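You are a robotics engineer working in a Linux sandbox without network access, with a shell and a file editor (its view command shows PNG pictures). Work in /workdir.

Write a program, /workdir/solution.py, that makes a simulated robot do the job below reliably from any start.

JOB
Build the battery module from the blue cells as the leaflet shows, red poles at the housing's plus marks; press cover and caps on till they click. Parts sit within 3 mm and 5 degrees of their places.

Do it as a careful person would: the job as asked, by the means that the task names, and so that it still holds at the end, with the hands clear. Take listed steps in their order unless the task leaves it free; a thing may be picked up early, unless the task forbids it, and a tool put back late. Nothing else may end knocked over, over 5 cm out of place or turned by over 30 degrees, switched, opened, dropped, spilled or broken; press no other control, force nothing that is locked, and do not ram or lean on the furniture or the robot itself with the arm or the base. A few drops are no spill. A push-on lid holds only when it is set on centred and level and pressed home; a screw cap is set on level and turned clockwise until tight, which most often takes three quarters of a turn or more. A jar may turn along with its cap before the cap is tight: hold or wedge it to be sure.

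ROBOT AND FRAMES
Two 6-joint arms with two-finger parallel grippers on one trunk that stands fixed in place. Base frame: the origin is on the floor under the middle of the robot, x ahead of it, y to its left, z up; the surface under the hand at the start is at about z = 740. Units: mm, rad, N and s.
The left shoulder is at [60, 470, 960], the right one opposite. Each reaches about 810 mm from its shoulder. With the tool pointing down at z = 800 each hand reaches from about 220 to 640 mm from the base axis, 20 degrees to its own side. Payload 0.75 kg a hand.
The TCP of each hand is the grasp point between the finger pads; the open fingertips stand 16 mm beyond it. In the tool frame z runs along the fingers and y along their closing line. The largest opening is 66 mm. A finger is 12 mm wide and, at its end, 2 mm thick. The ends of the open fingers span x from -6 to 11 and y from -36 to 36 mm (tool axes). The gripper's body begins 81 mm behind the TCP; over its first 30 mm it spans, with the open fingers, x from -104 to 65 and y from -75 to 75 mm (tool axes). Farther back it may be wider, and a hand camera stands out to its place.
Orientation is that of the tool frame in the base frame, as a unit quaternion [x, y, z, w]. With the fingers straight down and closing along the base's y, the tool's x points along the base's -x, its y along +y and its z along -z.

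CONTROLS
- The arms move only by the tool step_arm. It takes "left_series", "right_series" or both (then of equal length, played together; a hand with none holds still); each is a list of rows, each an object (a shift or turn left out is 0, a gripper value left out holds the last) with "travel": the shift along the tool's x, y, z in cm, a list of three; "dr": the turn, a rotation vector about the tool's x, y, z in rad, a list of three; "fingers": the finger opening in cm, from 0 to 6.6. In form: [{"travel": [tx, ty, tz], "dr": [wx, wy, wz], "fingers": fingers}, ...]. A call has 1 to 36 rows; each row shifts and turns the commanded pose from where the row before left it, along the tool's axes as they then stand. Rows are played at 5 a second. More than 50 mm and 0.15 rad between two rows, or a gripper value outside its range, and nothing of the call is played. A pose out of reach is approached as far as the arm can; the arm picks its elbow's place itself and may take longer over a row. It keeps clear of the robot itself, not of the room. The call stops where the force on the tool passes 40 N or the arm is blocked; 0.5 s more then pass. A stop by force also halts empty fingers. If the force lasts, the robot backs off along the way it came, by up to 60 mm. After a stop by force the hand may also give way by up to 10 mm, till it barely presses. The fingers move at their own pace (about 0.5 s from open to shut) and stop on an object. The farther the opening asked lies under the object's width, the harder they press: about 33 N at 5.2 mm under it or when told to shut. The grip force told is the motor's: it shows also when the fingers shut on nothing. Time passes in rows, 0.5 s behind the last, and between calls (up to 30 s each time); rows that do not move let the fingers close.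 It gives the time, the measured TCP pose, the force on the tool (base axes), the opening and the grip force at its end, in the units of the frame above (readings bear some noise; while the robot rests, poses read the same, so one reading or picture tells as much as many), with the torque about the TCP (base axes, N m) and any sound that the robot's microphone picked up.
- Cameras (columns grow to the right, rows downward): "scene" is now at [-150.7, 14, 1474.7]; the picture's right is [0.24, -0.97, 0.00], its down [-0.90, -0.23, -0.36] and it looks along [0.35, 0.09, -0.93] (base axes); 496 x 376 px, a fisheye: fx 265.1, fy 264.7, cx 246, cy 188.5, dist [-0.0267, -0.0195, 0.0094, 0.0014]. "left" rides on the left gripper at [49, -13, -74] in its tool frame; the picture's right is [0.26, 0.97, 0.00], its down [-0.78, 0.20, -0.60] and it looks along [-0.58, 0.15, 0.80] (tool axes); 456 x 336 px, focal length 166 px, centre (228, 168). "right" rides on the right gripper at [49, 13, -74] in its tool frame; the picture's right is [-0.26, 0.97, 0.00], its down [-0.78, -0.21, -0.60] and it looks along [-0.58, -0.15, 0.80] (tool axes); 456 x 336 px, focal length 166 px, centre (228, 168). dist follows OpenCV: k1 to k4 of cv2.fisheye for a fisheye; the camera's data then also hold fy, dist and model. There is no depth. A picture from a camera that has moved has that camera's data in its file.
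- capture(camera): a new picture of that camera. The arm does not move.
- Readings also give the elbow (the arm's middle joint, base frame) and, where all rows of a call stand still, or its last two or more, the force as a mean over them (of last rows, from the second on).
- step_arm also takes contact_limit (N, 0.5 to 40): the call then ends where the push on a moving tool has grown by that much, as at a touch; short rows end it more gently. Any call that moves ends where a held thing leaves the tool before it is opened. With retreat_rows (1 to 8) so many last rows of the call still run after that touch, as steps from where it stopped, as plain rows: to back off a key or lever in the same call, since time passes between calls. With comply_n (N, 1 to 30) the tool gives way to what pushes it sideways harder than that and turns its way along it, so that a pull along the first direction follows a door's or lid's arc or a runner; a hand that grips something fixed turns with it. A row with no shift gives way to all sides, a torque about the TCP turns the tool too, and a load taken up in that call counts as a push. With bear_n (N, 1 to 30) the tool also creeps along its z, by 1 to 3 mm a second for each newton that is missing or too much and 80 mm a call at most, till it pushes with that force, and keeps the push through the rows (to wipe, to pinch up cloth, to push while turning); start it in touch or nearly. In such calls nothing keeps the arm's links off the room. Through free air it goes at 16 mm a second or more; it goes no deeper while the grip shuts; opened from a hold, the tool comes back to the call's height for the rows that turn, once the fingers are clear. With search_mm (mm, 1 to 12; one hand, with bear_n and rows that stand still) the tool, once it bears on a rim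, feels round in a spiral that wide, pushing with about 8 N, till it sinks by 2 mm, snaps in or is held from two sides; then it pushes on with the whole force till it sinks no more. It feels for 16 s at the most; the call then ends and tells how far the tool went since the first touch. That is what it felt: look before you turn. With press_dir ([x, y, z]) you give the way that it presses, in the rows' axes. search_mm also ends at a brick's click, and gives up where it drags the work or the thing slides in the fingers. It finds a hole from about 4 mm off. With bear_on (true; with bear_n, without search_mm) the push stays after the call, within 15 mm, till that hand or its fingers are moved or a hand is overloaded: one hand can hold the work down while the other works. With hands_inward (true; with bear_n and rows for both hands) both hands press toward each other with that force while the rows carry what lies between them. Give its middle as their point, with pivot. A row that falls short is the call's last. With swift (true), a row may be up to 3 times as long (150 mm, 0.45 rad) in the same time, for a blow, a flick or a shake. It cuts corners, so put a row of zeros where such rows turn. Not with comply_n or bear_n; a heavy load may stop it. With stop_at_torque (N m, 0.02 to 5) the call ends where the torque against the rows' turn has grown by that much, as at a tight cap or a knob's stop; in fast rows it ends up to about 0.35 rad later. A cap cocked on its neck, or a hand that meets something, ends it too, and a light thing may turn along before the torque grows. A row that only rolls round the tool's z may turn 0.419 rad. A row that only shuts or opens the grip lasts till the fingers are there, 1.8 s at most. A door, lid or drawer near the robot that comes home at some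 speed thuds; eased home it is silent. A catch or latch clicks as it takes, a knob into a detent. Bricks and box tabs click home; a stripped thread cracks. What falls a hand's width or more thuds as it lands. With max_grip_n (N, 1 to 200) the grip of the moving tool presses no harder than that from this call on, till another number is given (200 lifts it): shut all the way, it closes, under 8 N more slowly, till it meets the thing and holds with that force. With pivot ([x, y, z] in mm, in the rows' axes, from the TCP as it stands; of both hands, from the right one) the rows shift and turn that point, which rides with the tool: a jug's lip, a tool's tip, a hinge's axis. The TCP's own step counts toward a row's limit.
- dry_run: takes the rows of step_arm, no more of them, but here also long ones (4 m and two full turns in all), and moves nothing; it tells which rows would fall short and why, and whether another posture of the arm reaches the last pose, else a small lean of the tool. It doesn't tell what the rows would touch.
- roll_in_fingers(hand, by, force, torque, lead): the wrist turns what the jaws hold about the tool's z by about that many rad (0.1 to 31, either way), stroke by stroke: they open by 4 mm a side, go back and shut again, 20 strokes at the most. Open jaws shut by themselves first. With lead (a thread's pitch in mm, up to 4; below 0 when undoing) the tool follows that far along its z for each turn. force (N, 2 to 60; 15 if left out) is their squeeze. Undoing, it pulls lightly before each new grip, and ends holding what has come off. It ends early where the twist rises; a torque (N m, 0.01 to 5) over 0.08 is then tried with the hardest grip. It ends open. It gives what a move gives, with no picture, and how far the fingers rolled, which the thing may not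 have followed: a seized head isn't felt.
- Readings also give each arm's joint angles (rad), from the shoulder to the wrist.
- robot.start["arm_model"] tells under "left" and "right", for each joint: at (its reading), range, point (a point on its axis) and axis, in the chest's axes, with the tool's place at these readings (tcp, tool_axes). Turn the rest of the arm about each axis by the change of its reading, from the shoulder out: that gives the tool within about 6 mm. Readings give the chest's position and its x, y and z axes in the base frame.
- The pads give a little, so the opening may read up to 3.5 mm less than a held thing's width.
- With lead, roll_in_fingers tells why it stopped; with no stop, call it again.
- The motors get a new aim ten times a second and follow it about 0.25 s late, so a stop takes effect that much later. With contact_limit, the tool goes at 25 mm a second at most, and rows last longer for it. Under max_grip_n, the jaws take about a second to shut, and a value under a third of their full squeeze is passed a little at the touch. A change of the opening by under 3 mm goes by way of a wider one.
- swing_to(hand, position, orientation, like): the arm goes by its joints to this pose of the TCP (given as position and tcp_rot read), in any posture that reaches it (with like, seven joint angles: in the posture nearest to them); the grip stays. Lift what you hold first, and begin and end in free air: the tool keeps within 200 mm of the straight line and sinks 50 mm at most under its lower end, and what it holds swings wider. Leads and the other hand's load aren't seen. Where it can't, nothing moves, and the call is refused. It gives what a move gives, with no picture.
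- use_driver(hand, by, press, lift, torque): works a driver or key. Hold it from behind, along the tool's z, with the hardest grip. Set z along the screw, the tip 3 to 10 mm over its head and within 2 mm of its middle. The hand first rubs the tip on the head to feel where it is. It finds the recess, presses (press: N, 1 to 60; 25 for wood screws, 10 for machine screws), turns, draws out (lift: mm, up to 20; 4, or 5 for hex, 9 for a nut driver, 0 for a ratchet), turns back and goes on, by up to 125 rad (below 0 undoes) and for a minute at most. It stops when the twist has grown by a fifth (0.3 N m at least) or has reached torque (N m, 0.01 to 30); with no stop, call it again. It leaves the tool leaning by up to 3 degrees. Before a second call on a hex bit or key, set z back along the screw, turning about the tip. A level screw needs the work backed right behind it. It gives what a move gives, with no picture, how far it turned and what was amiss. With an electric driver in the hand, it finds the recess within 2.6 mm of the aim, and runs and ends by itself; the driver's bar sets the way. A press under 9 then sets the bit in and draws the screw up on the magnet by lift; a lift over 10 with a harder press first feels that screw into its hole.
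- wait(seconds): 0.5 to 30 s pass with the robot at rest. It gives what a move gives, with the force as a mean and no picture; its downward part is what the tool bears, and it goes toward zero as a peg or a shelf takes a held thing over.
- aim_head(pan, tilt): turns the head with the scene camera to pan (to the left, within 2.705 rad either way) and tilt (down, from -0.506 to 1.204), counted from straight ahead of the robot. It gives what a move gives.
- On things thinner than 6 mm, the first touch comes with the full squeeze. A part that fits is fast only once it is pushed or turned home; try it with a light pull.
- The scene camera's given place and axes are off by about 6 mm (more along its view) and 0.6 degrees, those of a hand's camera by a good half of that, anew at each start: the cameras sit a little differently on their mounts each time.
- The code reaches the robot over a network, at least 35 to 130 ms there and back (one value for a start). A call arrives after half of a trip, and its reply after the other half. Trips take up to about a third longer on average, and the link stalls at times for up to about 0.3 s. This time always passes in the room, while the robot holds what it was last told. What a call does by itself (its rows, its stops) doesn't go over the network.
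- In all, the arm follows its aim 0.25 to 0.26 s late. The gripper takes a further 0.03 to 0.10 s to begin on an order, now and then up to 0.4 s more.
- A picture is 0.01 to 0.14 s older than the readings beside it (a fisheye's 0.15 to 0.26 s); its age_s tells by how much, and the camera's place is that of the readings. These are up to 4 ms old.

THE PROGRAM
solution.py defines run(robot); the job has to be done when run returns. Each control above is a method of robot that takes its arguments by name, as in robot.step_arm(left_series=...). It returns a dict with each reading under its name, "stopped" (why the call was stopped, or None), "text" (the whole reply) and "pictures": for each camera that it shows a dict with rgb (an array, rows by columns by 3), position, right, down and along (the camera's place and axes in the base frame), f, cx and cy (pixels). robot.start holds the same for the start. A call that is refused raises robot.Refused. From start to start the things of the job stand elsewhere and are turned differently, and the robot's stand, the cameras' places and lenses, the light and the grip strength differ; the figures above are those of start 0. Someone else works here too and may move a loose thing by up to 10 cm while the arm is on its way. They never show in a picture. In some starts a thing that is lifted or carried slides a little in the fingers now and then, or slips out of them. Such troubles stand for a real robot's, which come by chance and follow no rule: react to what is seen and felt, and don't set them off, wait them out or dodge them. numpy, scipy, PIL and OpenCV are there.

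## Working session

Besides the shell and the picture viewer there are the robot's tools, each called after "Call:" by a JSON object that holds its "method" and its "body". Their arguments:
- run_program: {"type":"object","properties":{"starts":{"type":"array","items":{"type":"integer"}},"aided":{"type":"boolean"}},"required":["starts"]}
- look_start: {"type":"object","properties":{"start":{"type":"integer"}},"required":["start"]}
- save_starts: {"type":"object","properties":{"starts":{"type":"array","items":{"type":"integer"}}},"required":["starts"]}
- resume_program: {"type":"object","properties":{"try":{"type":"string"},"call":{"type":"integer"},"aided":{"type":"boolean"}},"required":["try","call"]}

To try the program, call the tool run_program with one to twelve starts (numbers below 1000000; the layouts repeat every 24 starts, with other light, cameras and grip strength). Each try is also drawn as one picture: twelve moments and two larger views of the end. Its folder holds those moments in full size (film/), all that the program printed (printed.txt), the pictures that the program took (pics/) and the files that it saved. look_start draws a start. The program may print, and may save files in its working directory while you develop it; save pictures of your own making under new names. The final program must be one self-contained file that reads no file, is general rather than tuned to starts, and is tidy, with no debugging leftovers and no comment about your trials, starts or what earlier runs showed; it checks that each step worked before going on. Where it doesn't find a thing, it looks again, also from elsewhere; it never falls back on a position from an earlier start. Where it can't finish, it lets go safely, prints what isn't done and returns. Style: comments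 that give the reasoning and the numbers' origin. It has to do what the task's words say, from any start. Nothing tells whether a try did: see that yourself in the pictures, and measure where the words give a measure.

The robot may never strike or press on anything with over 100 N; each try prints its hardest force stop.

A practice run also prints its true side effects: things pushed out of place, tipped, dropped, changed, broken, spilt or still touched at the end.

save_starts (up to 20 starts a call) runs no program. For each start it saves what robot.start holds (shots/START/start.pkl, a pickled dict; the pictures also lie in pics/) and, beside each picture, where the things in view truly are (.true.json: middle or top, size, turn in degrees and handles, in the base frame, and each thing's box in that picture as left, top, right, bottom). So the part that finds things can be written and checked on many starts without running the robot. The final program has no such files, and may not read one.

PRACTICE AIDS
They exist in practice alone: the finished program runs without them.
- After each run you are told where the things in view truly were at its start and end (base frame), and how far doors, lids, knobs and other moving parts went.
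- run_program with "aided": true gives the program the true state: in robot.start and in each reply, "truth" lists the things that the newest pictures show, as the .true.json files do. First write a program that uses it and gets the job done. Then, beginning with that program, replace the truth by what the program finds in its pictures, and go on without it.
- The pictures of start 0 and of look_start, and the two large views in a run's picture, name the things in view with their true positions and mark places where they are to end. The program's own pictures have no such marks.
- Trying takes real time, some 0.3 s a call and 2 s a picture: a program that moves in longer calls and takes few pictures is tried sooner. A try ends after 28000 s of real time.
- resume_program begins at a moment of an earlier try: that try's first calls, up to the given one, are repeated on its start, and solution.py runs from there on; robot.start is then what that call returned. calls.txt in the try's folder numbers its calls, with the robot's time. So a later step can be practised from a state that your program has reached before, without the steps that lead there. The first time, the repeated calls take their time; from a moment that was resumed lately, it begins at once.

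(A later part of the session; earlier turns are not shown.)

```bash
cd /workdir && cat src/g_job.py
```

```text
# ------------------------------------------------------------------------------------------------------------- the job

def hand_pose(side, x, y, z, yaw, lean):
    """A pose given for the left hand, mirrored for the right one."""
    sign = 1 if side == "left" else -1
    return shift((x, sign * y, z)) @ turn(Z, sign * yaw * DEG) @ turn(Y, -lean * DEG) @ DOWN


PARKED = (220, 560, 1080, 30, 0)
# Views that between them show the whole mat from two sides or more, and turn every joint so that its zero can be told.
TOUR = ((370, 140, 980, -15, 8), (330, 110, 970, -125, -5), (470, 250, 980, -90, 10), (520, 110, 980, -50, 28),
        (600, 230, 1020, -15, 22), (560, 330, 1020, 110, -8), (540, 450, 1020, 0, 0), (350, 400, 990, 20, -12),
        (300, 300, 990, -140, -15))
FINGERTIPS = TIP + grid([0], both(10), [0])
VIEWS = pinches([(0, 0, 0)], range(0, 360, 30), (0, 15, 30, 45), 66, 66)
VIEWS.poses = VIEWS.poses @ shift((40, 0, -170))    # from there the spot shows well clear of the fingers
PRESSED = (COVER, RED_CAP, BLACK_CAP)


@dataclass(eq=False)
class Step:
    """One part of the leaflet, at its place in the housing's axes."""
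    kind: Kind
    place: tuple
    yaws: tuple                 # degrees; all of these are right
    entry: float                # how far above its place it first meets the module
    part: Thing = None

    @property
    def lift(self):
        return 112 if self.kind is CELL else 25     # a cell has to pass over the studs of the others

    @property
    def marks(self):
        """The points by which the part's place is judged."""
        return self.kind.studs if self.kind is CELL else self.kind.holes


def leaflet():
    """Cells 1, 3 and 5 red pole forward, 2, 4 and 6 the other way; the straps then join all six in a row."""
    steps = [Step(CELL, (SLOTS[slot], 0, FLOOR), (180 * (slot % 2),), 45) for slot in (0, 2, 4, 1, 3, 5)]
    steps.append(Step(CARRIER, (0, 0, 94), (0,), 11))
    steps += [Step(COPPER_STRAP, (x, POLE, 98.7), (0, 180), 6.5) for x in (-60, 0, 60)]
    steps += [Step(COPPER_STRAP, (x, -POLE, 98.7), (0, 180), 6.5) for x in both(30)]
    steps += [Step(SILVER_STRAP, (x, -POLE, 98.7), (0, 180), 13.5) for x in both(90)]
    steps.append(Step(COVER, (0, 0, 98), (0, 180), 10))
    return steps + [Step(kind, (x, -POLE, 100.7), tuple(range(0, 360, 20)), 11.5)
                    for kind, x in zip((RED_CAP, BLACK_CAP), both(END_STUD))]


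def squared(kind, pose):
    """A part's pose in the tool once the jaws have shut: they turn its nearest pair of faces flat against them."""
    closing = pose[1, :3]
    faces = unit(closing * (1, 1, 0)) if kind in (RED_CAP, BLACK_CAP) else np.eye(3)[np.abs(closing).argmax()]
    normal = pose[:3, :3] @ faces * np.sign(faces @ closing)
    pose = shift(TIP) @ twist(np.r_[0, 0, 0, unit(np.cross(normal, Y)) * np.arccos(min(normal[1], 1))]) @ shift(-TIP) @ pose
    return shift(-apply(pose, kind.shape.middle[None])[0, 1] * Y) @ pose


class Job:
    def __init__(self, robot):
        self.robot, self.world, self.palette = robot, World(), Palette()
        self.arms = {side: Arm(robot, self.world, side) for side in SIDES}
        self.steps = leaflet()
        self.lost = []          # kinds of parts that went astray, each with the spot where it was last known

    # ---- looking

    def park(self, side):
        arm, pose = self.arms[side], hand_pose(side, *PARKED)
        if np.abs(arm.off(pose, FINGERTIPS)).max() > 40:
            arm.travel(pose)

    def use(self, side):
        """Only one arm is over the table at a time."""
        self.park(SIDES[side == "left"])
        return self.arms[side]

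    def overview(self):
        for side in SIDES:
            self.park(side)
        picture = Picture("scene", self.robot.capture(camera="scene")["pictures"]["scene"], self.palette, None)
        self.world.place_camera(picture)
        return picture

    def tour(self):
        for side in SIDES:
            arm = self.use(side)
            for view in TOUR:
                arm.travel(hand_pose(side, *view), 66)
                yield arm.capture()

    def look_round(self, spot):
        """Pictures of a spot from up to three sides, by the hand that gets there best."""
        relief, place = self.world.relief(), shift((*spot[:2], np.clip(spot[2], TABLE + 20, TABLE + 70)))
        costs = {side: effort(self.world, relief, side, VIEWS, place[None], 0).reshape(3, -1) for side in SIDES}
        side = min(SIDES, key=lambda side: np.minimum(costs[side].min(1), 20).sum())
        for poses, sector in zip(VIEWS.poses.reshape(3, -1, 4, 4), costs[side]):
            if sector.min() < HOPELESS:
                self.use(side).travel(place @ poses[sector.argmin()], 66)
                yield self.arms[side].capture()

    def survey(self):
        self.robot.aim_head(pan=0.05, tilt=0.85)
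        picture = self.overview()
        self.world.find_station(picture)
        self.world.take_stock([picture, *self.tour()])

    def search(self, kind, spot=None):
        """Looks for missing parts of a kind: round the spot where one was last, then over the whole mat."""
        world, pictures = self.world, []
        for near, views in ([] if spot is None else [((spot, 150), self.look_round(spot))]) + [(None, self.tour())]:
            if not world.missing(kind):
                return
            for picture in views:
                world.observe(picture)
                pictures.append(picture)
            known = world.things.copy()
            world.find_parts(pictures, [kind], near=near, unusual=True)
            world.weed_out([thing for thing in world.things if thing not in known], pictures)

    def look(self, arm, part):
        """Measures a part, and all else in view, with the hand's camera. Returns whether the part is there."""
        world, picture = self.world, arm.capture()
        for thing in world.things:
            if thing.kind in PARTS:     # any part may have been nudged a little
                world.doubt(thing, spread((0.1, 0.1, 0.02), (0.03, 0.03, 0.1)), afresh=False)
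        world.doubt(part, spread(1, 1.5), afresh=False)
        for steps in (spread(4, 7), spread(9, 20)):
            world.reacquire(part, picture, steps)
            edges, paints = world.observe(picture).get(part, 0), world.presence(part, [picture])
            # Silver on the white carrier hardly shows by its paint, only by its edges.
            if edges > 0.3 and paints > 0.35 or edges > 0.6 and paints > -0.1:
                return True
        return False

    def lose(self, part, spot, why):
        self.world.things.remove(part)
        self.lost.append((part.kind, spot))
        raise Setback(f"the {part.kind.name} {why}")

    # ---- where parts belong

    def places(self, step):
        """The poses at which a step's part may end, fitted to the studs as they truly stand."""
        housing, pose = self.world.housing.pose, shift(step.place)
        if step.kind is not CELL:
            studs = np.vstack([apply(inv(housing) @ done.part.pose, done.kind.studs)[:, :2]
                               for done in self.steps if done.part and done.kind.studs is not None] + [np.zeros(2)])
            holes = step.kind.holes[:, :2]
            misses = studs[None] - (holes + step.place[:2])[:, None]
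            misses = misses[np.arange(len(holes)), np.linalg.norm(misses, axis=2).argmin(1)]
            if np.abs(misses).max() < 6:
                rows = np.vstack([[(1, 0, -y), (0, 1, x)] for x, y in holes])
                x, y, yaw = np.linalg.lstsq(rows, misses.ravel(), rcond=None)[0]
                pose = pose @ shift((x, y, 0)) @ turn(Z, yaw)
        return housing @ pose @ turn(Z, np.array(step.yaws) * DEG)

    def misfit(self, step, pose):
        """Below 1 where a part at this pose sits in its place. One that rests on a stud or rim is 4 mm higher or more."""
        misses = np.abs(apply(pose, step.marks) - apply(self.places(step), step.marks)) / (3.5, 3.5, 3)
        return max(misses.max((1, 2)).min(), np.arccos(min(pose[2, 2], 1)) / (10 * DEG))

    def on_module(self, part):
        return (np.abs(apply(inv(self.world.housing.pose), part.middle[None])[0, :2]) < (125, 38)).all()

    # ---- handling

    def pick(self, leg):
        arm, part, grasp = self.use(leg.side), leg.part, leg.grasp.poses[0]
        planned = part.pose @ grasp
        arm.travel(shift(HOVER * Z) @ planned, leg.grasp.opening)
        if not self.look(arm, part):
            self.lose(part, planned[:3, 3], "is not where it was")
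        if np.abs(apply(part.pose @ grasp, FINGERTIPS) - apply(planned, FINGERTIPS)).max() > 7:
            raise Setback(f"the {part.kind.name} lies otherwise than was thought")
        arm.settle(shift(HOVER * Z) @ part.pose @ grasp, FINGERTIPS, 3)
        arm.settle(part.pose @ grasp, FINGERTIPS, (1.5, 1.5, 0.8))
        arm.grip(0)
        if not 0.55 * leg.grasp.width < arm.gap < leg.grasp.width + 6:
            missed = f"the fingers shut to {arm.gap:.1f} mm, not on the {part.kind.name}"
            arm.grip(leg.grasp.opening)
            raise Setback(missed)
        part.pose, part.hand, arm.held = squared(part.kind, inv(arm.tool) @ part.pose), arm.side, part
        self.world.doubt(part, spread((1, 0.5, 1), (1.5, 3, 1.5)))
        arm.rise(HOVER)
        self.check_hold(arm)
        return arm

    def check_hold(self, arm):
        """Measures anew how the part sits in the fingers, since it may slide at any time."""
        if arm.gap < 4 or not self.look(arm, arm.held):
            raise Setback(f"the {arm.held.kind.name} doesn't sit in the hand as it should")

    def holding(self, arm):
        return Grasps(inv(arm.held.pose)[None], np.zeros(1), arm.gap, min(arm.gap + 9, 66))

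    def easiest(self, arm, poses, lift=HOVER):
        """Which of the poses the held part is best brought to, and at what cost."""
        costs = effort(self.world, self.world.relief(), arm.side, self.holding(arm), poses, lift)[0]
        return costs.argmin(), costs.min()

    def let_go(self, arm):
        """Opens the fingers, rises, and looks at the part where it stays."""
        part, opening = arm.held, self.holding(arm).opening
        part.pose, part.hand, arm.held = arm.tool @ part.pose, None, None
        self.world.doubt(part, spread(1, 1.5))
        arm.grip(opening)
        arm.rise(HOVER)
        if not self.look(arm, part):
            self.lose(part, part.middle, "did not stay where it was put")

    def put_down(self, arm, stop=None):
        """Sets the held part on the mat: at the planned stop if the hand can get there as it now holds it."""
        part = arm.held
        if stop is None or self.easiest(arm, stop[None])[1] >= HOPELESS:
            stops = free_places(self.world, self.world.relief(), part.kind, 3000)
            stop = stops[self.easiest(arm, stops)[0]]
        arm.travel(shift(HOVER * Z) @ stop @ inv(part.pose))
        self.look(arm, part)
        arm.settle(shift(12 * Z) @ stop @ inv(part.pose), FINGERTIPS, 3)
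        arm.play(arm.line(shift(-0.5 * Z) @ stop @ inv(part.pose)), CREEP)
        self.let_go(arm)

    def build_in(self, arm, step):
        part = arm.held
        choice, cost = self.easiest(arm, self.places(step), step.lift)
        if cost >= 1.4 * HOPELESS:
            raise Setback(f"the {part.kind.name} can't be built in as it is held")

        def above(height):
            return shift(height * Z) @ self.places(step)[choice] @ inv(part.pose)

        def foot():
            corners = part.kind.shape.solids[0]
            return apply(part.pose, corners[corners[:, 2] <= corners[:, 2].min()])

        def height():
            return arm.off(above(0), foot())[:, 2].mean()

        arm.travel(above(step.lift))
        self.check_hold(arm)
        arm.settle(above(step.lift), foot(), 2)
        for attempt in range(4):
            arm.settle(above(step.entry + 4), foot(), 1.5)
            self.check_hold(arm)
            arm.settle(above(step.entry + 4), foot(), (0.6, 0.6, 1.5))
            first = step.entry - 12 if step.kind is CELL else -2
            arm.play(arm.line(above(first)), CREEP)
            note("down", arm.off(above(max(first, 0)), foot()).mean(0))
            if height() > max(first, 0) + 2.5 and attempt and step.kind not in PRESSED:
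                arm.bear_down(8, 1, search_mm=4)
                note("searched", arm.off(above(max(first, 0)), foot()).mean(0))
            if step.kind is CELL and height() < step.entry - 5:
                arm.play(arm.line(above(-2)), GENTLE)
                note("down", arm.off(above(0), foot()).mean(0))
            if step.kind in PRESSED:
                for force in (12, 20, 30):
                    arm.bear_down(force, 10)
                    note("pressed", arm.off(above(0), foot()).mean(0))
            self.check_hold(arm)
            note("held misfit", self.misfit(step, arm.tool @ part.pose))
            if self.misfit(step, arm.tool @ part.pose) < 1 or step.kind in PRESSED:
                break
            arm.rise(step.entry + 4 - height())
        else:
            raise Setback(f"the {part.kind.name} does not go into its place")
        self.let_go(arm)
        note("misfit", self.misfit(step, part.pose), untwist(inv(self.places(step)[choice]) @ part.pose)[:3])
        if self.misfit(step, part.pose) >= 1 and step.kind not in PRESSED:
            raise Setback(f"the {part.kind.name} does not sit in its place")
        step.part, part.built_in = part, True
        if step.kind not in PRESSED:
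            self.world.tie(part, self.world.housing, self.places(step)[choice], spread((1.5, 1.5, 0.4), (0.4, 0.4, 2)))

    def recover(self):
        """Brings the hands into a known state, empty and clear of everything, and finds what went astray."""
        for arm in self.arms.values():
            if arm.held and arm.gap < 4:
                self.world.things.remove(arm.held)
                self.lost.append((arm.held.kind, arm.tool[:3, 3] * (1, 1, 0)))
                arm.held = None
            if arm.held:
                self.put_down(arm)
        while self.lost:
            self.search(*self.lost.pop())

    def attempt(self, action, *arguments, tries=10):
        """Repeats an action until it tells that it is through."""
        for _ in range(tries):
            try:
                self.recover()
                if action(*arguments):
                    return True
            except Setback as setback:
                print("Setback:", setback)
        return False

    # ---- the order of work

    def make_room(self, part):
        """Moves a part that the finished module would shut in, while the housing is still empty."""
        world = self.world
        if part not in world.things:
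            return True
        others = [thing for thing in world.things if thing is not part]
        module = [Thing(step.kind, self.places(step)[0], None) for step in self.steps]
        later = Relief([thing for thing in others if thing.kind not in (CELL, CARRIER)] + module)
        if min(effort(world, later, side, grasps, part.pose[None]).min()
               for side in SIDES for grasps in GRASPS[part.kind]) < 9:
            return True
        step = next(step for step in self.steps if step.kind is part.kind)
        leg = plan(world, [part], self.places(step), step.lift, Relief(others + module))
        note("ROOM", leg)
        if leg.cost < HOPELESS:
            self.put_down(self.pick(leg), leg.stop)
        return True

    def advance(self, step):
        """Takes a part one leg nearer to the step's place. Returns whether it is there."""
        def loose():
            return [part for part in self.world.all_of(step.kind) if not part.built_in]

        if not loose():
            self.search(step.kind)
        if not loose():
            raise Setback(f"no {step.kind.name} is to be seen")
        parts = [part for part in loose() if self.on_module(part)][:1] or loose()
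        leg = plan(self.world, parts, self.places(step), step.lift)
        note("LEG", leg)
        if leg.cost >= 1.4 * HOPELESS:
            self.lose(leg.part, leg.part.middle, "can't be reached")
        arm = self.pick(leg)
        if leg.stop is None:
            self.build_in(arm, step)
        else:
            self.put_down(arm, leg.stop)
        return step.part is not None

    def build(self):
        self.survey()
        for kind in (CARRIER, COVER) + SMALL:
            for part in self.world.all_of(kind):
                self.attempt(self.make_room, part, tries=3)
        for step in self.steps:
            if not self.attempt(self.advance, step):
                return


def run(robot):
    job = Job(robot)
    job.build()
    job.attempt(lambda: True, tries=2)
    for side in SIDES:
        job.park(side)
    undone = [step.kind.name for step in job.steps if not step.part]
    print("Not done: " + ", ".join(undone) if undone else "The module is built.")
```

```bash
cd /workdir && cat dev/cm.py dev/cm2.py dev/cm3.py; ls runs; sed -n 1,60p runs/014_start98/trace.txt | cut -c1-260
```

```text
import re,glob,pickle
from sol import *
np.set_printoptions(precision=2,suppress=True,linewidth=190)
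def arr(s): return np.array([float(x) for x in re.findall(r'-?\d+\.?\d*(?:e-?\d+)?',s)])
def parse(run):
    L=open(run+'/trace.txt').read().split('\n');out={'l':[],'r':[]};side=None;held={'l':0,'r':0};last={};kind=None;seg={'l':0,'r':0};gap={}
    for i,l in enumerate(L):
        if l.startswith((' LEG',' ROOM')): kind=l.split()[1]
        m=re.match(r'    call#\d+ t\d+ (\w) n(\d+) (\{.*\})? gap([\d.]+) F\[(.*?)\] (.*)',l)
        if m:
            side=m[1];g=float(m[4]);F=arr(m[5])
            if m[3] or 'stopped' in m[6]: seg[side]+=1;last.pop(side,None)
            held[side]=(56.5<g<58.5 or 24<g<27) and kind=='cell'
        m=re.match(r'      miss \[(.*?)\] q \[(.*?)\] way \[(.*?)\] fr \[(.*?)\] at \[(.*?)\] aim \[(.*?)\]',l)
        if m:
            miss,way,at,aim=arr(m[2])/1e3,arr(m[3]),arr(m[5]),arr(m[6])
            nx=L[i+1];m2=re.match(r'    call#\d+ t\d+ \w n2  gap([\d.]+)',nx)
            nolearn=nx.startswith(('   down','Setback')) or (m2 and float(m2[1])>g+4 and not L[i+2].startswith('      miss'))
            if side in last:
                pa,C,pat=last[side];C=C@inv(chain(pa)[-1])@chain(aim)[-1]
            else: C=chain(aim)[-1];pat=at
            contact=nolearn and not nx.startswith('Setback') or np.abs(arr(m[1])).max()>25
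            out[side].append(dict(C=C,at=at,way=way,moved=at-pat,load=held[side],seg=seg[side],contact=contact,aim=aim,miss=miss,F=F,line=i))
            last[side]=(aim if nolearn else aim+0.5*miss*np.abs(way),C,at)
    return out
if __name__=='__main__':
    D={(r[-3:],s):v for r in sorted(glob.glob('/workdir/runs/014_*')) for s,v in parse(r).items()}
    pickle.dump(D,open('/tmp/cm.pkl','wb'))
    from scipy.optimize import least_squares
    for key,d in D.items():
        d=[x for x in d if x['seg']==0 and not x['contact']]
        if len(d)<40: continue
        C=np.array([x['C'] for x in d]);at=np.array([x['at'] for x in d]);way=np.array([x['way'] for x in d]);mv=np.array([x['moved'] for x in d]);load=np.array([x['load'] for x in d])
        ok=(np.abs(way)>.99)&(np.abs(mv)>0.0025);t0=torques(at,0);t1=torques(at,1)-t0
        def res(p,full=False):
            q=solve_joints(twist(p[:6])@C);tau=t0+t1*(p[18]*load)[:,None]
            r=(at-q+np.pi)%(2*np.pi)-np.pi-np.r_[0,p[6:10],0]/1e3*tau+way*(p[10:16]+np.r_[0,p[16],p[17],0,0,0]*np.abs(tau))/1e3
            return r*1e3 if full else r[ok]*1e3
        p0=np.r_[np.zeros(6),2.5,3.7,12,10,6.5,1,5.5,1.5,1.5,4.5,1.4,0,.25]
        f=least_squares(res,p0,loss='soft_l1',f_scale=3,x_scale=np.r_[1,1,1,.002,.002,.002,np.ones(12),.05]);p=f.x;r=res(p,True)
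        print(key,len(d),'E',p[:3].round(0),(p[3:6]*1e3).round(0),'sag',p[6:10].round(1),'fr',p[10:16].round(1),p[16:18].round(1),'m%.2f'%p[18],'sd',np.array([r[ok[:,j],j].std() for j in range(6)]).round(1))
from cm import *
from scipy.optimize import minimize
D=pickle.load(open('/tmp/cm.pkl','rb'));S=[]
for key,d in D.items():
    d=[x for x in d if x['seg']==0 and not x['contact']]
    if len(d)<40: continue
    C=np.array([x['C'] for x in d]);at=np.array([x['at'] for x in d]);way=np.array([x['way'] for x in d]);mv=np.array([x['moved'] for x in d]);load=np.array([x['load'] for x in d])
    ok=(np.abs(way)>.99)&(np.abs(mv)>0.012);t0=torques(at,0);t1=torques(at,1)-t0;tau=t0+0.5*t1*load[:,None]
    r=((at-solve_joints(C)+np.pi)%(2*np.pi)-np.pi)*1e3
    Ji=np.array([np.linalg.inv(jacobian(q)) for q in at]);HE=np.array([j@adjoint(inv(c)) for j,c in zip(Ji,C)])*1e3
    n=len(d);dg=lambda v:v[:,:,None]*np.eye(6)
    H=np.concatenate([dg(t0)[:,:,1:5],dg(t1*load[:,None])[:,:,1:5],dg(-way),dg(-way*np.abs(tau))[:,:,1:5],dg(np.ones((n,6)))[:,:,1:5]],2)
    S.append((key,r,ok,Ji*1e3,HE,H,load,at))
names=['sag']*4+['load']*4+['fr']*6+['lf']*4+['c']*4
def fit(h,show=False,mask=None):
    mm,dg,sq=np.abs(h[:3]);P=S[0][5].shape[2];N=P+6*len(S);A=np.zeros((N,N));b=np.zeros(N);c=0;ld=0;cnt=0;rows=[]
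    for k,(key,r,ok,Ji,HE,H,load,at) in enumerate(S):
        R=(Ji*spread(mm,dg)**2)@Ji.swapaxes(1,2)+np.eye(6)*(sq**2+1e6*~ok)[:,None]
        Li=np.linalg.inv(np.linalg.cholesky(R));M=np.zeros((len(r),6,N));M[:,:,:P]=H;M[:,:,P+6*k:P+6*k+6]=HE
        Mw=(Li@M).reshape(-1,N);rw=(Li@r[...,None]).ravel();A+=Mw.T@Mw;b+=Mw.T@rw;c+=rw@rw;ld+=np.linalg.slogdet(R)[1].sum();rows.append(M)
    if mask is not None: A[mask,mask]+=1e9
    x=np.linalg.solve(A,b)
    if show:
        sd=np.sqrt(np.diag(np.linalg.inv(A)))
        for nm in dict.fromkeys(names): i=[j for j,a in enumerate(names) if a==nm];print(nm,x[i],'+-',sd[i])
        for M,(key,r,ok,Ji,HE,H,load,at) in zip(rows,S):
            e=r-M@x;full=ok[:,[0,1,2,4]].all(1);ce=np.array([chain(q)[-1][:3,:3]@(np.linalg.inv(j)@(v*o))[:3] for j,v,o,q in zip(Ji,e,ok,at)])
            w=H[:,range(6),range(8,14)]
            print(key,full.sum(),'cart sd',ce[full].std(0),'loaded',ce[full&(load>0)].mean(0) if (full&(load>0)).any() else '','ac',np.corrcoef(ce[full][1:,2],ce[full][:-1,2])[0,1].round(2),'dfr',np.array([(e*w)[ok[:,j],j].mean() for j in range(6)]).round(1))
    return c-b@x+ld
if __name__=='__main__':
    f=minimize(fit,[.6,.15,1.],method='Nelder-Mead',options=dict(maxfev=70));print(f.x,f.fun);fit(f.x,True)
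    print(fit(f.x,True,[18,19,20,21]))
from cm import *
R=[]
for run in sorted(glob.glob('/workdir/runs/014_*')):
    L=open(run+'/trace.txt').read().split('\n')
    for i,l in enumerate(L):
        if l.startswith('Setback: a move') or 'bear_n' in l: break
        m=re.match(r'    look#(\d+)',l);m2=re.match(r'      miss \[(.*?)\] q \[(.*?)\] way \[(.*?)\] fr \[(.*?)\] at \[(.*?)\] aim \[(.*?)\]',L[i-1])
        if m and m2:
            s=pickle.load(open(f'{run}/snap{int(m[1]):03d}.pkl','rb'));r=s['reply'];side=s['side'];q=read_joints(r,side);T=chain(q)[-1]
            W=np.r_[T[:3,:3].T@r[side+'_ft_force']/1000,T[:3,:3].T@r[side+'_moment']]
            R.append((q,arr(m2[6]),jacobian(q).T@W,torques(q,0),arr(m2[3]),side=='left','cell held=True' in l))
q,aim,tw,tg,way,left,cell=map(np.array,zip(*R));print(len(q))
for j in range(6):
    A=np.c_[tw[:,j],tg[:,j],np.ones(len(q))] if j not in(0,5) else np.c_[tw[:,j],np.ones(len(q))];y=(q-aim)[:,j]*1e3
    x=np.linalg.lstsq(A,y,rcond=None)[0];o=(np.abs(way[:,j])>.99)&~cell
    print(j,x,'res',(y-A@x).std().round(2),'of',y.std().round(2),'fric Nm',(tw[o,j]*way[o,j]).mean().round(3),(tw[o,j]*way[o,j]).std().round(3), 'mean',tw[o,j].mean().round(2))
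002_start1
004_start3
005_start11
006_start27
006_start3
007_start1
007_start14
007_start29
007_start4
007_start5
007_start8
008_start4
009_start4
010_start48
010_start49
010_start50
010_start51
010_start52
010_start53
010_start54
010_start55
010_start56
010_start57
010_start58
010_start59
011_start60
011_start61
011_start62
011_start63
011_start64
011_start65
011_start66
011_start67
011_start68
011_start69
011_start70
011_start71
012_start4
013_start72
013_start76
014_start100
014_start101
014_start102
014_start103
014_start96
014_start97
014_start98
014_start99
    call#2 t7 l n25  gap66.0 F[5 0 3]  
      miss [0.1 0.1 1.7] q [-9.4  0.6 -6.   9.   4.8 -5.8] way [ 1. -1.  1.  0.  1.  1.] fr [1. 1. 1. 1. 1. 1.] at [0.503, -0.578, 2.023, 0.009, 1.696, -0.017] aim [0.5189, -0.5849, 2.021, 0.0, 1.6921, -0.0067]
    call#3 t11 r n18  gap66.0 F[ 5 -1  4]  
      miss [ 0.2 -0.4  1.3] q [ 6.4  2.6 -6.  -7.   4.8  4.8] way [-1. -1.  1.  0.  1. -1.] fr [1. 1. 1. 1. 1. 1.] at [-0.506, -0.576, 2.023, -0.007, 1.696, 0.016] aim [-0.5189, -0.5849, 2.021, -0.0, 1.6921, 0.0067]
    call#5 t16 l n21  gap66.0 F[-5  7 -2]  
      miss [-1.4 -0.2 -3.2] q [-2.2  6.4  0.6 -1.2  3.8 -4.1] way [-1.  1. -1.  1. -1. -1.] fr [1.1 1.  1.1 1.  0.7 1.1] at [-0.853, 0.267, 1.501, 0.08, 1.269, -0.613] aim [-0.858, 0.2547, 1.4808, 0.0837, 1.2628, -0.6139]
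    call#7 t22 l n23  gap66.0 F[-5 10 -3]  
      miss [0.6 0.8 0.4] q [ 0.6 -1.4  0.9  3.3  0.2 -4.1] way [-1.  1. -1.  1.  1.  1.] fr [1.1 0.9 1.1 1.1 1.  1. ] at [-0.963, 0.354, 1.389, 0.086, 1.429, 1.201] aim [-0.9707, 0.3483, 1.3689, 0.0842, 1.4302, 1.2097]
    call#9 t24 l n10  gap66.0 F[ 5 -3 -2]  
      miss [ 0.3  2.8 -2.3] q [2.5 2.1 3.5 8.2 0.3 0.1] way [ 1. -1.  1. -1. -1. -1.] fr [1.1 0.9 1.1 0.9 0.9 1.1] at [-0.422, 0.333, 1.403, -0.155, 1.342, 1.178] aim [-0.4174, 0.3042, 1.3921, -0.1664, 1.3396, 1.1729]
    call#11 t27 l n12  gap66.0 F[-9  8 -1]  
      miss [-1.   0.6  0.5] q [-0.4 -6.9 10.7  0.3 -7.1  2.3] way [-1.  1. -1.  1. -1. -1.] fr [1.1 1.  1.1 1.3 1.  1.1] at [-0.625, 0.49, 1.215, -0.14, 0.962, 0.302] aim [-0.6315, 0.4889, 1.1839, -0.1393, 0.9643, 0.2948]
    call#13 t30 l n10  gap66.0 F[-15   7  -5]  
      miss [ 1.7  1.6 -0.9] q [ 4.8  4.6 -5.1 -3.3  0.7 -2.1] way [ 1.  1. -1.  1.  1. -1.] fr [1.1 1.1 1.2 1.3 0.6 1.1] at [-0.436, 0.606, 0.859, 0.066, 1.299, -0.187] aim [-0.4339, 0.594, 0.8431, 0.0719, 1.2961, -0.19]
    call#15 t36 l n26  gap66.0 F[17 -4  2]  
      miss [ 1.7 -0.2 -1.3] q [ 1.1  5.6 -5.  -2.1 -2.5  6.6] way [ 1. -1.  1. -1.  1. -1.] fr [1.  1.  1.1 1.5 0.5 1.1] at [-0.227, 0.545, 0.923, -0.119, 1.595, -2.149] aim [-0.2216, 0.5083, 0.9209, -0.1194, 1.5981, -2.1606]
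    call#17 t42 l n23  gap66.0 F[14 -1  2]  
      miss [-1.   0.8  0.1] q [ 1.6 -3.3  4.8 -0.  -0.1 -0.4] way [ 1. -1.  1.  1.  1.  1.] fr [1.  1.1 1.2 1.4 0.7 1.2] at [-0.04, 0.433, 1.096, -0.0, 1.614, -0.042] aim [-0.0352, 0.406, 1.0843, 0.0021, 1.6145, -0.0361]
    call#19 t44 l n10  gap66.0 F[ 8 -1  2]  
      miss [ 0.2 -1.5  0.4] q [-3.   0.9 -2.3 -2.7  0.7 -6.4] way [-1. -1.  1. -1. -1. -1.] fr [1.  1.  1.1 1.4 0.7 1.2] at [-0.171, -0.051, 1.881, -0.106, 1.494, -0.506] aim [-0.1743, -0.0699, 1.8769, -0.1057, 1.4929, -0.5051]
    call#21 t52 l n32  gap66.0 F[ 4 -4  1]  
      miss [-1.1 -0.4  0.2] q [-3.6  1.3 -2.  -0.7  6.1 -4.8] way [-1. -1.  1.  1. -1.  1.] fr [0.9 1.  1.2 1.2 0.7 1.1] at [-0.796, -0.204, 2.054, 0.272, 1.286, 1.569] aim [-0.7985, -0.2199, 2.0496, 0.2757, 1.2788, 1.5789]
    call#23 t59 l n33  gap66.0 F[ 2  0 -3]  
      miss [1.7 0.9 1.5] q [-2.4  4.6 -8.   2.  -0.2  2.2] way [ 1. -1. -1. -1.  1. -1.] fr [0.9 1.1 1.2 1.3 1.  1.2] at [0.51, -0.574, 2.021, 0.002, 1.691, -0.009] aim [0.5181, -0.5851, 2.0089, -0.0019, 1.6922, -0.0166]
    call#24 t64 r n21  gap66.0 F[-6 -8 -2]  
      miss [-2.   0.9 -3.5] q [ 4.2  8.4 -1.4  1.2  5.8  5.1] way [ 1.  1. -1. -1. -1.  1.] fr [1.1 1.  1.1 1.  0.7 1.1] at [0.855, 0.269, 1.499, -0.08, 1.271, 0.614] aim [0.8578, 0.2549, 1.4808, -0.0837, 1.2628, 0.6138]
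    call#26 t69 r n23  gap66.0 F[ -6 -10  -3]  
      miss [ 0.5 -0.9 -1.2] q [-0.6 -2.4  7.9 -3.3 -7.8 -0.9] way [ 1.  1. -1. -1.  1. -1.] fr [1.  0.9 1.1 1.1 1.1 1. ] at [0.963, 0.353, 1.396, -0.086, 1.421, -1.206] aim [0.9703, 0.3483, 1.369, -0.0842, 1.4304, -1.2096]
    call#28 t72 r n10  gap66.0 F[ 3  1 -3]  
      miss [-0.2 -3.2 -3.7] q [-5.5  1.1 10.5 -1.2 -4.7  1.9] way [-1. -1.  1.  1. -1.  1.] fr [1.  1.  1.2 0.9 1.5 1. ] at [0.419, 0.332, 1.41, 0.162, 1.337, -1.176] aim [0.4178, 0.3041, 1.3925, 0.1664, 1.3388, -1.1735]
    call#30 t74 r n11  gap66.0 F[-10  -8  -3]  
      miss [-1.   0.8  2.3] q [ 2.4 -6.9  5.7 -0.3 -6.1 -2.3] way [ 1.  1. -1. -1. -1.  1.] fr [1.  1.  1.  1.  1.2 0.9] at [0.627, 0.49, 1.21, 0.14, 0.963, -0.302] aim [0.6309, 0.4889, 1.1841, 0.1399, 0.9639, -0.2955]
    call#32 t77 r n10  gap66.0 F[-10  -5  -3]  
      miss [ 1.8 -1.6 -0.2] q [-4.8  5.6 -9.1  3.3  3.7 -4.9] way [-1.  1. -1. -1.  1.  1.] fr [0.9 1.1 1.1 0.9 0.9 1. ] at [0.436, 0.607, 0.855, -0.066, 1.302, 0.18] aim [0.4347, 0.594, 0.8436, -0.0713, 1.2966, 0.1893]
    call#34 t83 r n26  gap66.0 F[9 2 0]  
      miss [-0.5  0.8 -0.4] q [ 0.9 -1.4  4.   2.1 -2.5 -0.6] way [-1. -1.  1.  1.  1.  1.] fr [0.9 1.  1.  1.1 0.7 1.1] at [0.229, 0.538, 0.932, 0.119, 1.595, 2.155] aim [0.2224, 0.5084, 0.9201, 0.1189, 1.5984, 2.1604]
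    call#36 t88 r n23  gap66.0 F[14  2  3]  
      miss [-0.4 -0.2  2. ] q [ 0.4 -5.3  1.8 -2.  -1.1  2.4] way [-1. -1.  1. -1.  1. -1.] fr [0.9 1.  0.9 1.  0.8 1.1] at [0.042, 0.431, 1.093, -0.002, 1.613, 0.044] aim [0.0359, 0.4071, 1.0827, -0.0015, 1.6147, 0.0368]
    call#38 t91 r n10  gap66.0 F[9 0 1]  
      miss [0.6 1.4 0.5] q [ 7.   4.9 -7.3 -4.3  5.7  1.4] way [ 1. -1.  1.  1. -1.  1.] fr [0.9 0.9 0.9 0.9 0.9 1.1] at [0.175, -0.047, 1.876, 0.099, 1.499, 0.501] aim [0.1738, -0.069, 1.8756, 0.105, 1.4926, 0.5046]
    call#40 t98 r n32  gap66.0 F[5 5 1]  
      miss [-0.2  0.   0.7] q [-0.4 -0.7 -2.   1.7  3.1  2.8] way [ 1. -1.  1. -1. -1. -1.] fr [0.8 1.  1.  1.1 1.2 1.1] at [0.792, -0.206, 2.054, -0.271, 1.283, -1.571] aim [0.7977, -0.2194, 2.0487, -0.2756, 1.2781, -1.5788]
SURVEY [] [485. -55. 790.] cpu 29
 LEG cell [397. 165. 796.] up1.00 right cost 2.1 stop None rough False w56 lean 54
    call#42 t131 r n22  gap66.0 F[1 1 3]  
      miss [-1.9  1.2  0.9] q [ 4.5 -3.8  4.8 -1.7 -7.  -1.3] way [ 1.  1.  1.  1. -1. -1.] fr [0.8 1.  1.  1.2 1.4 1.1] at [0.965, 0.995, 0.833, 0.874, 0.646, -1.187] aim [0.9657, 0.9885, 0.8193, 0.8813, 0.6486, -1.1909]
    look#1 cell held=False ok=True pres 0.98 agree 0.88 d [-0.4  0.5  0.5] [ 0.4  1.  -0.3] true [-220.  -90.   51.] yaw 0 tilt 0 err [ 0.7 -0.7  0.3]
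    call#44 t133 r n3  gap66.0 F[12 17 -5]  
      miss [ 1.  -0.8  0.3] q [-1.5 -1.8  2.3 -1.1 -1.1  4. ] way [-1. -1.  1.  1. -1. -1.] fr [0.8 1.  1.  1.3 1.  1.1] at [0.956, 0.983, 0.869, 0.915, 0.625, -1.225] aim [0.9526, 0.9462, 0.8574, 0.9218, 0.6225, -1.2341]
    call#45 t135 r n7  gap66.0 F[ -8 -12   6]  
      miss [-0.7  1.  -1.2] q [  0.2   7.8 -11.6  -2.3   7.8   2.1] way [ 1.   1.  -0.6  1.  -1.  -1. ] fr [0.7 1.  0.9 1.4 0.9 1.2] at [0.958, 1.068, 0.862, 1.009, 0.588, -1.344] aim [0.9626, 1.0503, 0.8563, 1.017, 0.5773, -1.3515]
    call#46 t136 r n2  gap66.0 F[ 9 13 -7]  
      miss [ 0.7  1.  -1.1] q [  0.2   7.8 -11.6  -4.3   0.8   0.1] way [-0.1 -1.   1.   1.  -1.  -1. ] fr [0.7 0.9 0.8 1.5 1.3 1.2] at [0.958, 1.068, 0.862, 1.007, 0.581, -1.346] aim [0.9571, 1.023, 0.8639, 1.0172, 0.5766, -1.3517]
    call#47 t137 r n2  gap66.0 F[12 16 -6]  
      miss [0.4 0.3 1.1] q [ 0.2 -2.2  2.4  4.7 -4.2 -0.9] way [-0.1 -1.   1.   1.  -0.6 -0.1] fr [0.7 1.  1.  1.7 1.4 1.2] at [0.958, 1.058, 0.876, 1.016, 0.576, -1.347] aim [0.9571, 1.0217, 0.8648, 1.0175, 0.5775, -1.3465]
    call#48 t138 r n2  gap66.0 F[-4 -6  4]  
      miss [-0.1  0.5  1.5] q [ 0.2 -2.2  2.4  9.7 -2.2 -7.9] way [-0.1  1.  -1.  -1.   1.   0.6] fr [0.7 1.  1.  1.5 1.3 1.2] at [0.958, 1.058, 0.876, 1.021, 0.578, -1.354] aim [0.9571, 1.0499, 0.8541, 1.0128, 0.5806, -1.3428]
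    call#49 t139 r n2  gap57.6 F[-1  0  3]  
    call#50 t141 r n7  gap57.6 F[  3   4 -10]  
      miss [-0.4 -1.2 -3.8] q [ 0.3  1.5  5.5 -5.4 -1.2  8.2] way [-0.2 -1.  -1.  -1.   1.   1. ] fr [0.7 1.  1.  2.  1.4 1.3] at [0.958, 0.986, 0.866, 0.913, 0.628, -1.218] aim [0.9567, 0.9394, 0.8366, 0.9218, 0.6275, -1.2202]
```

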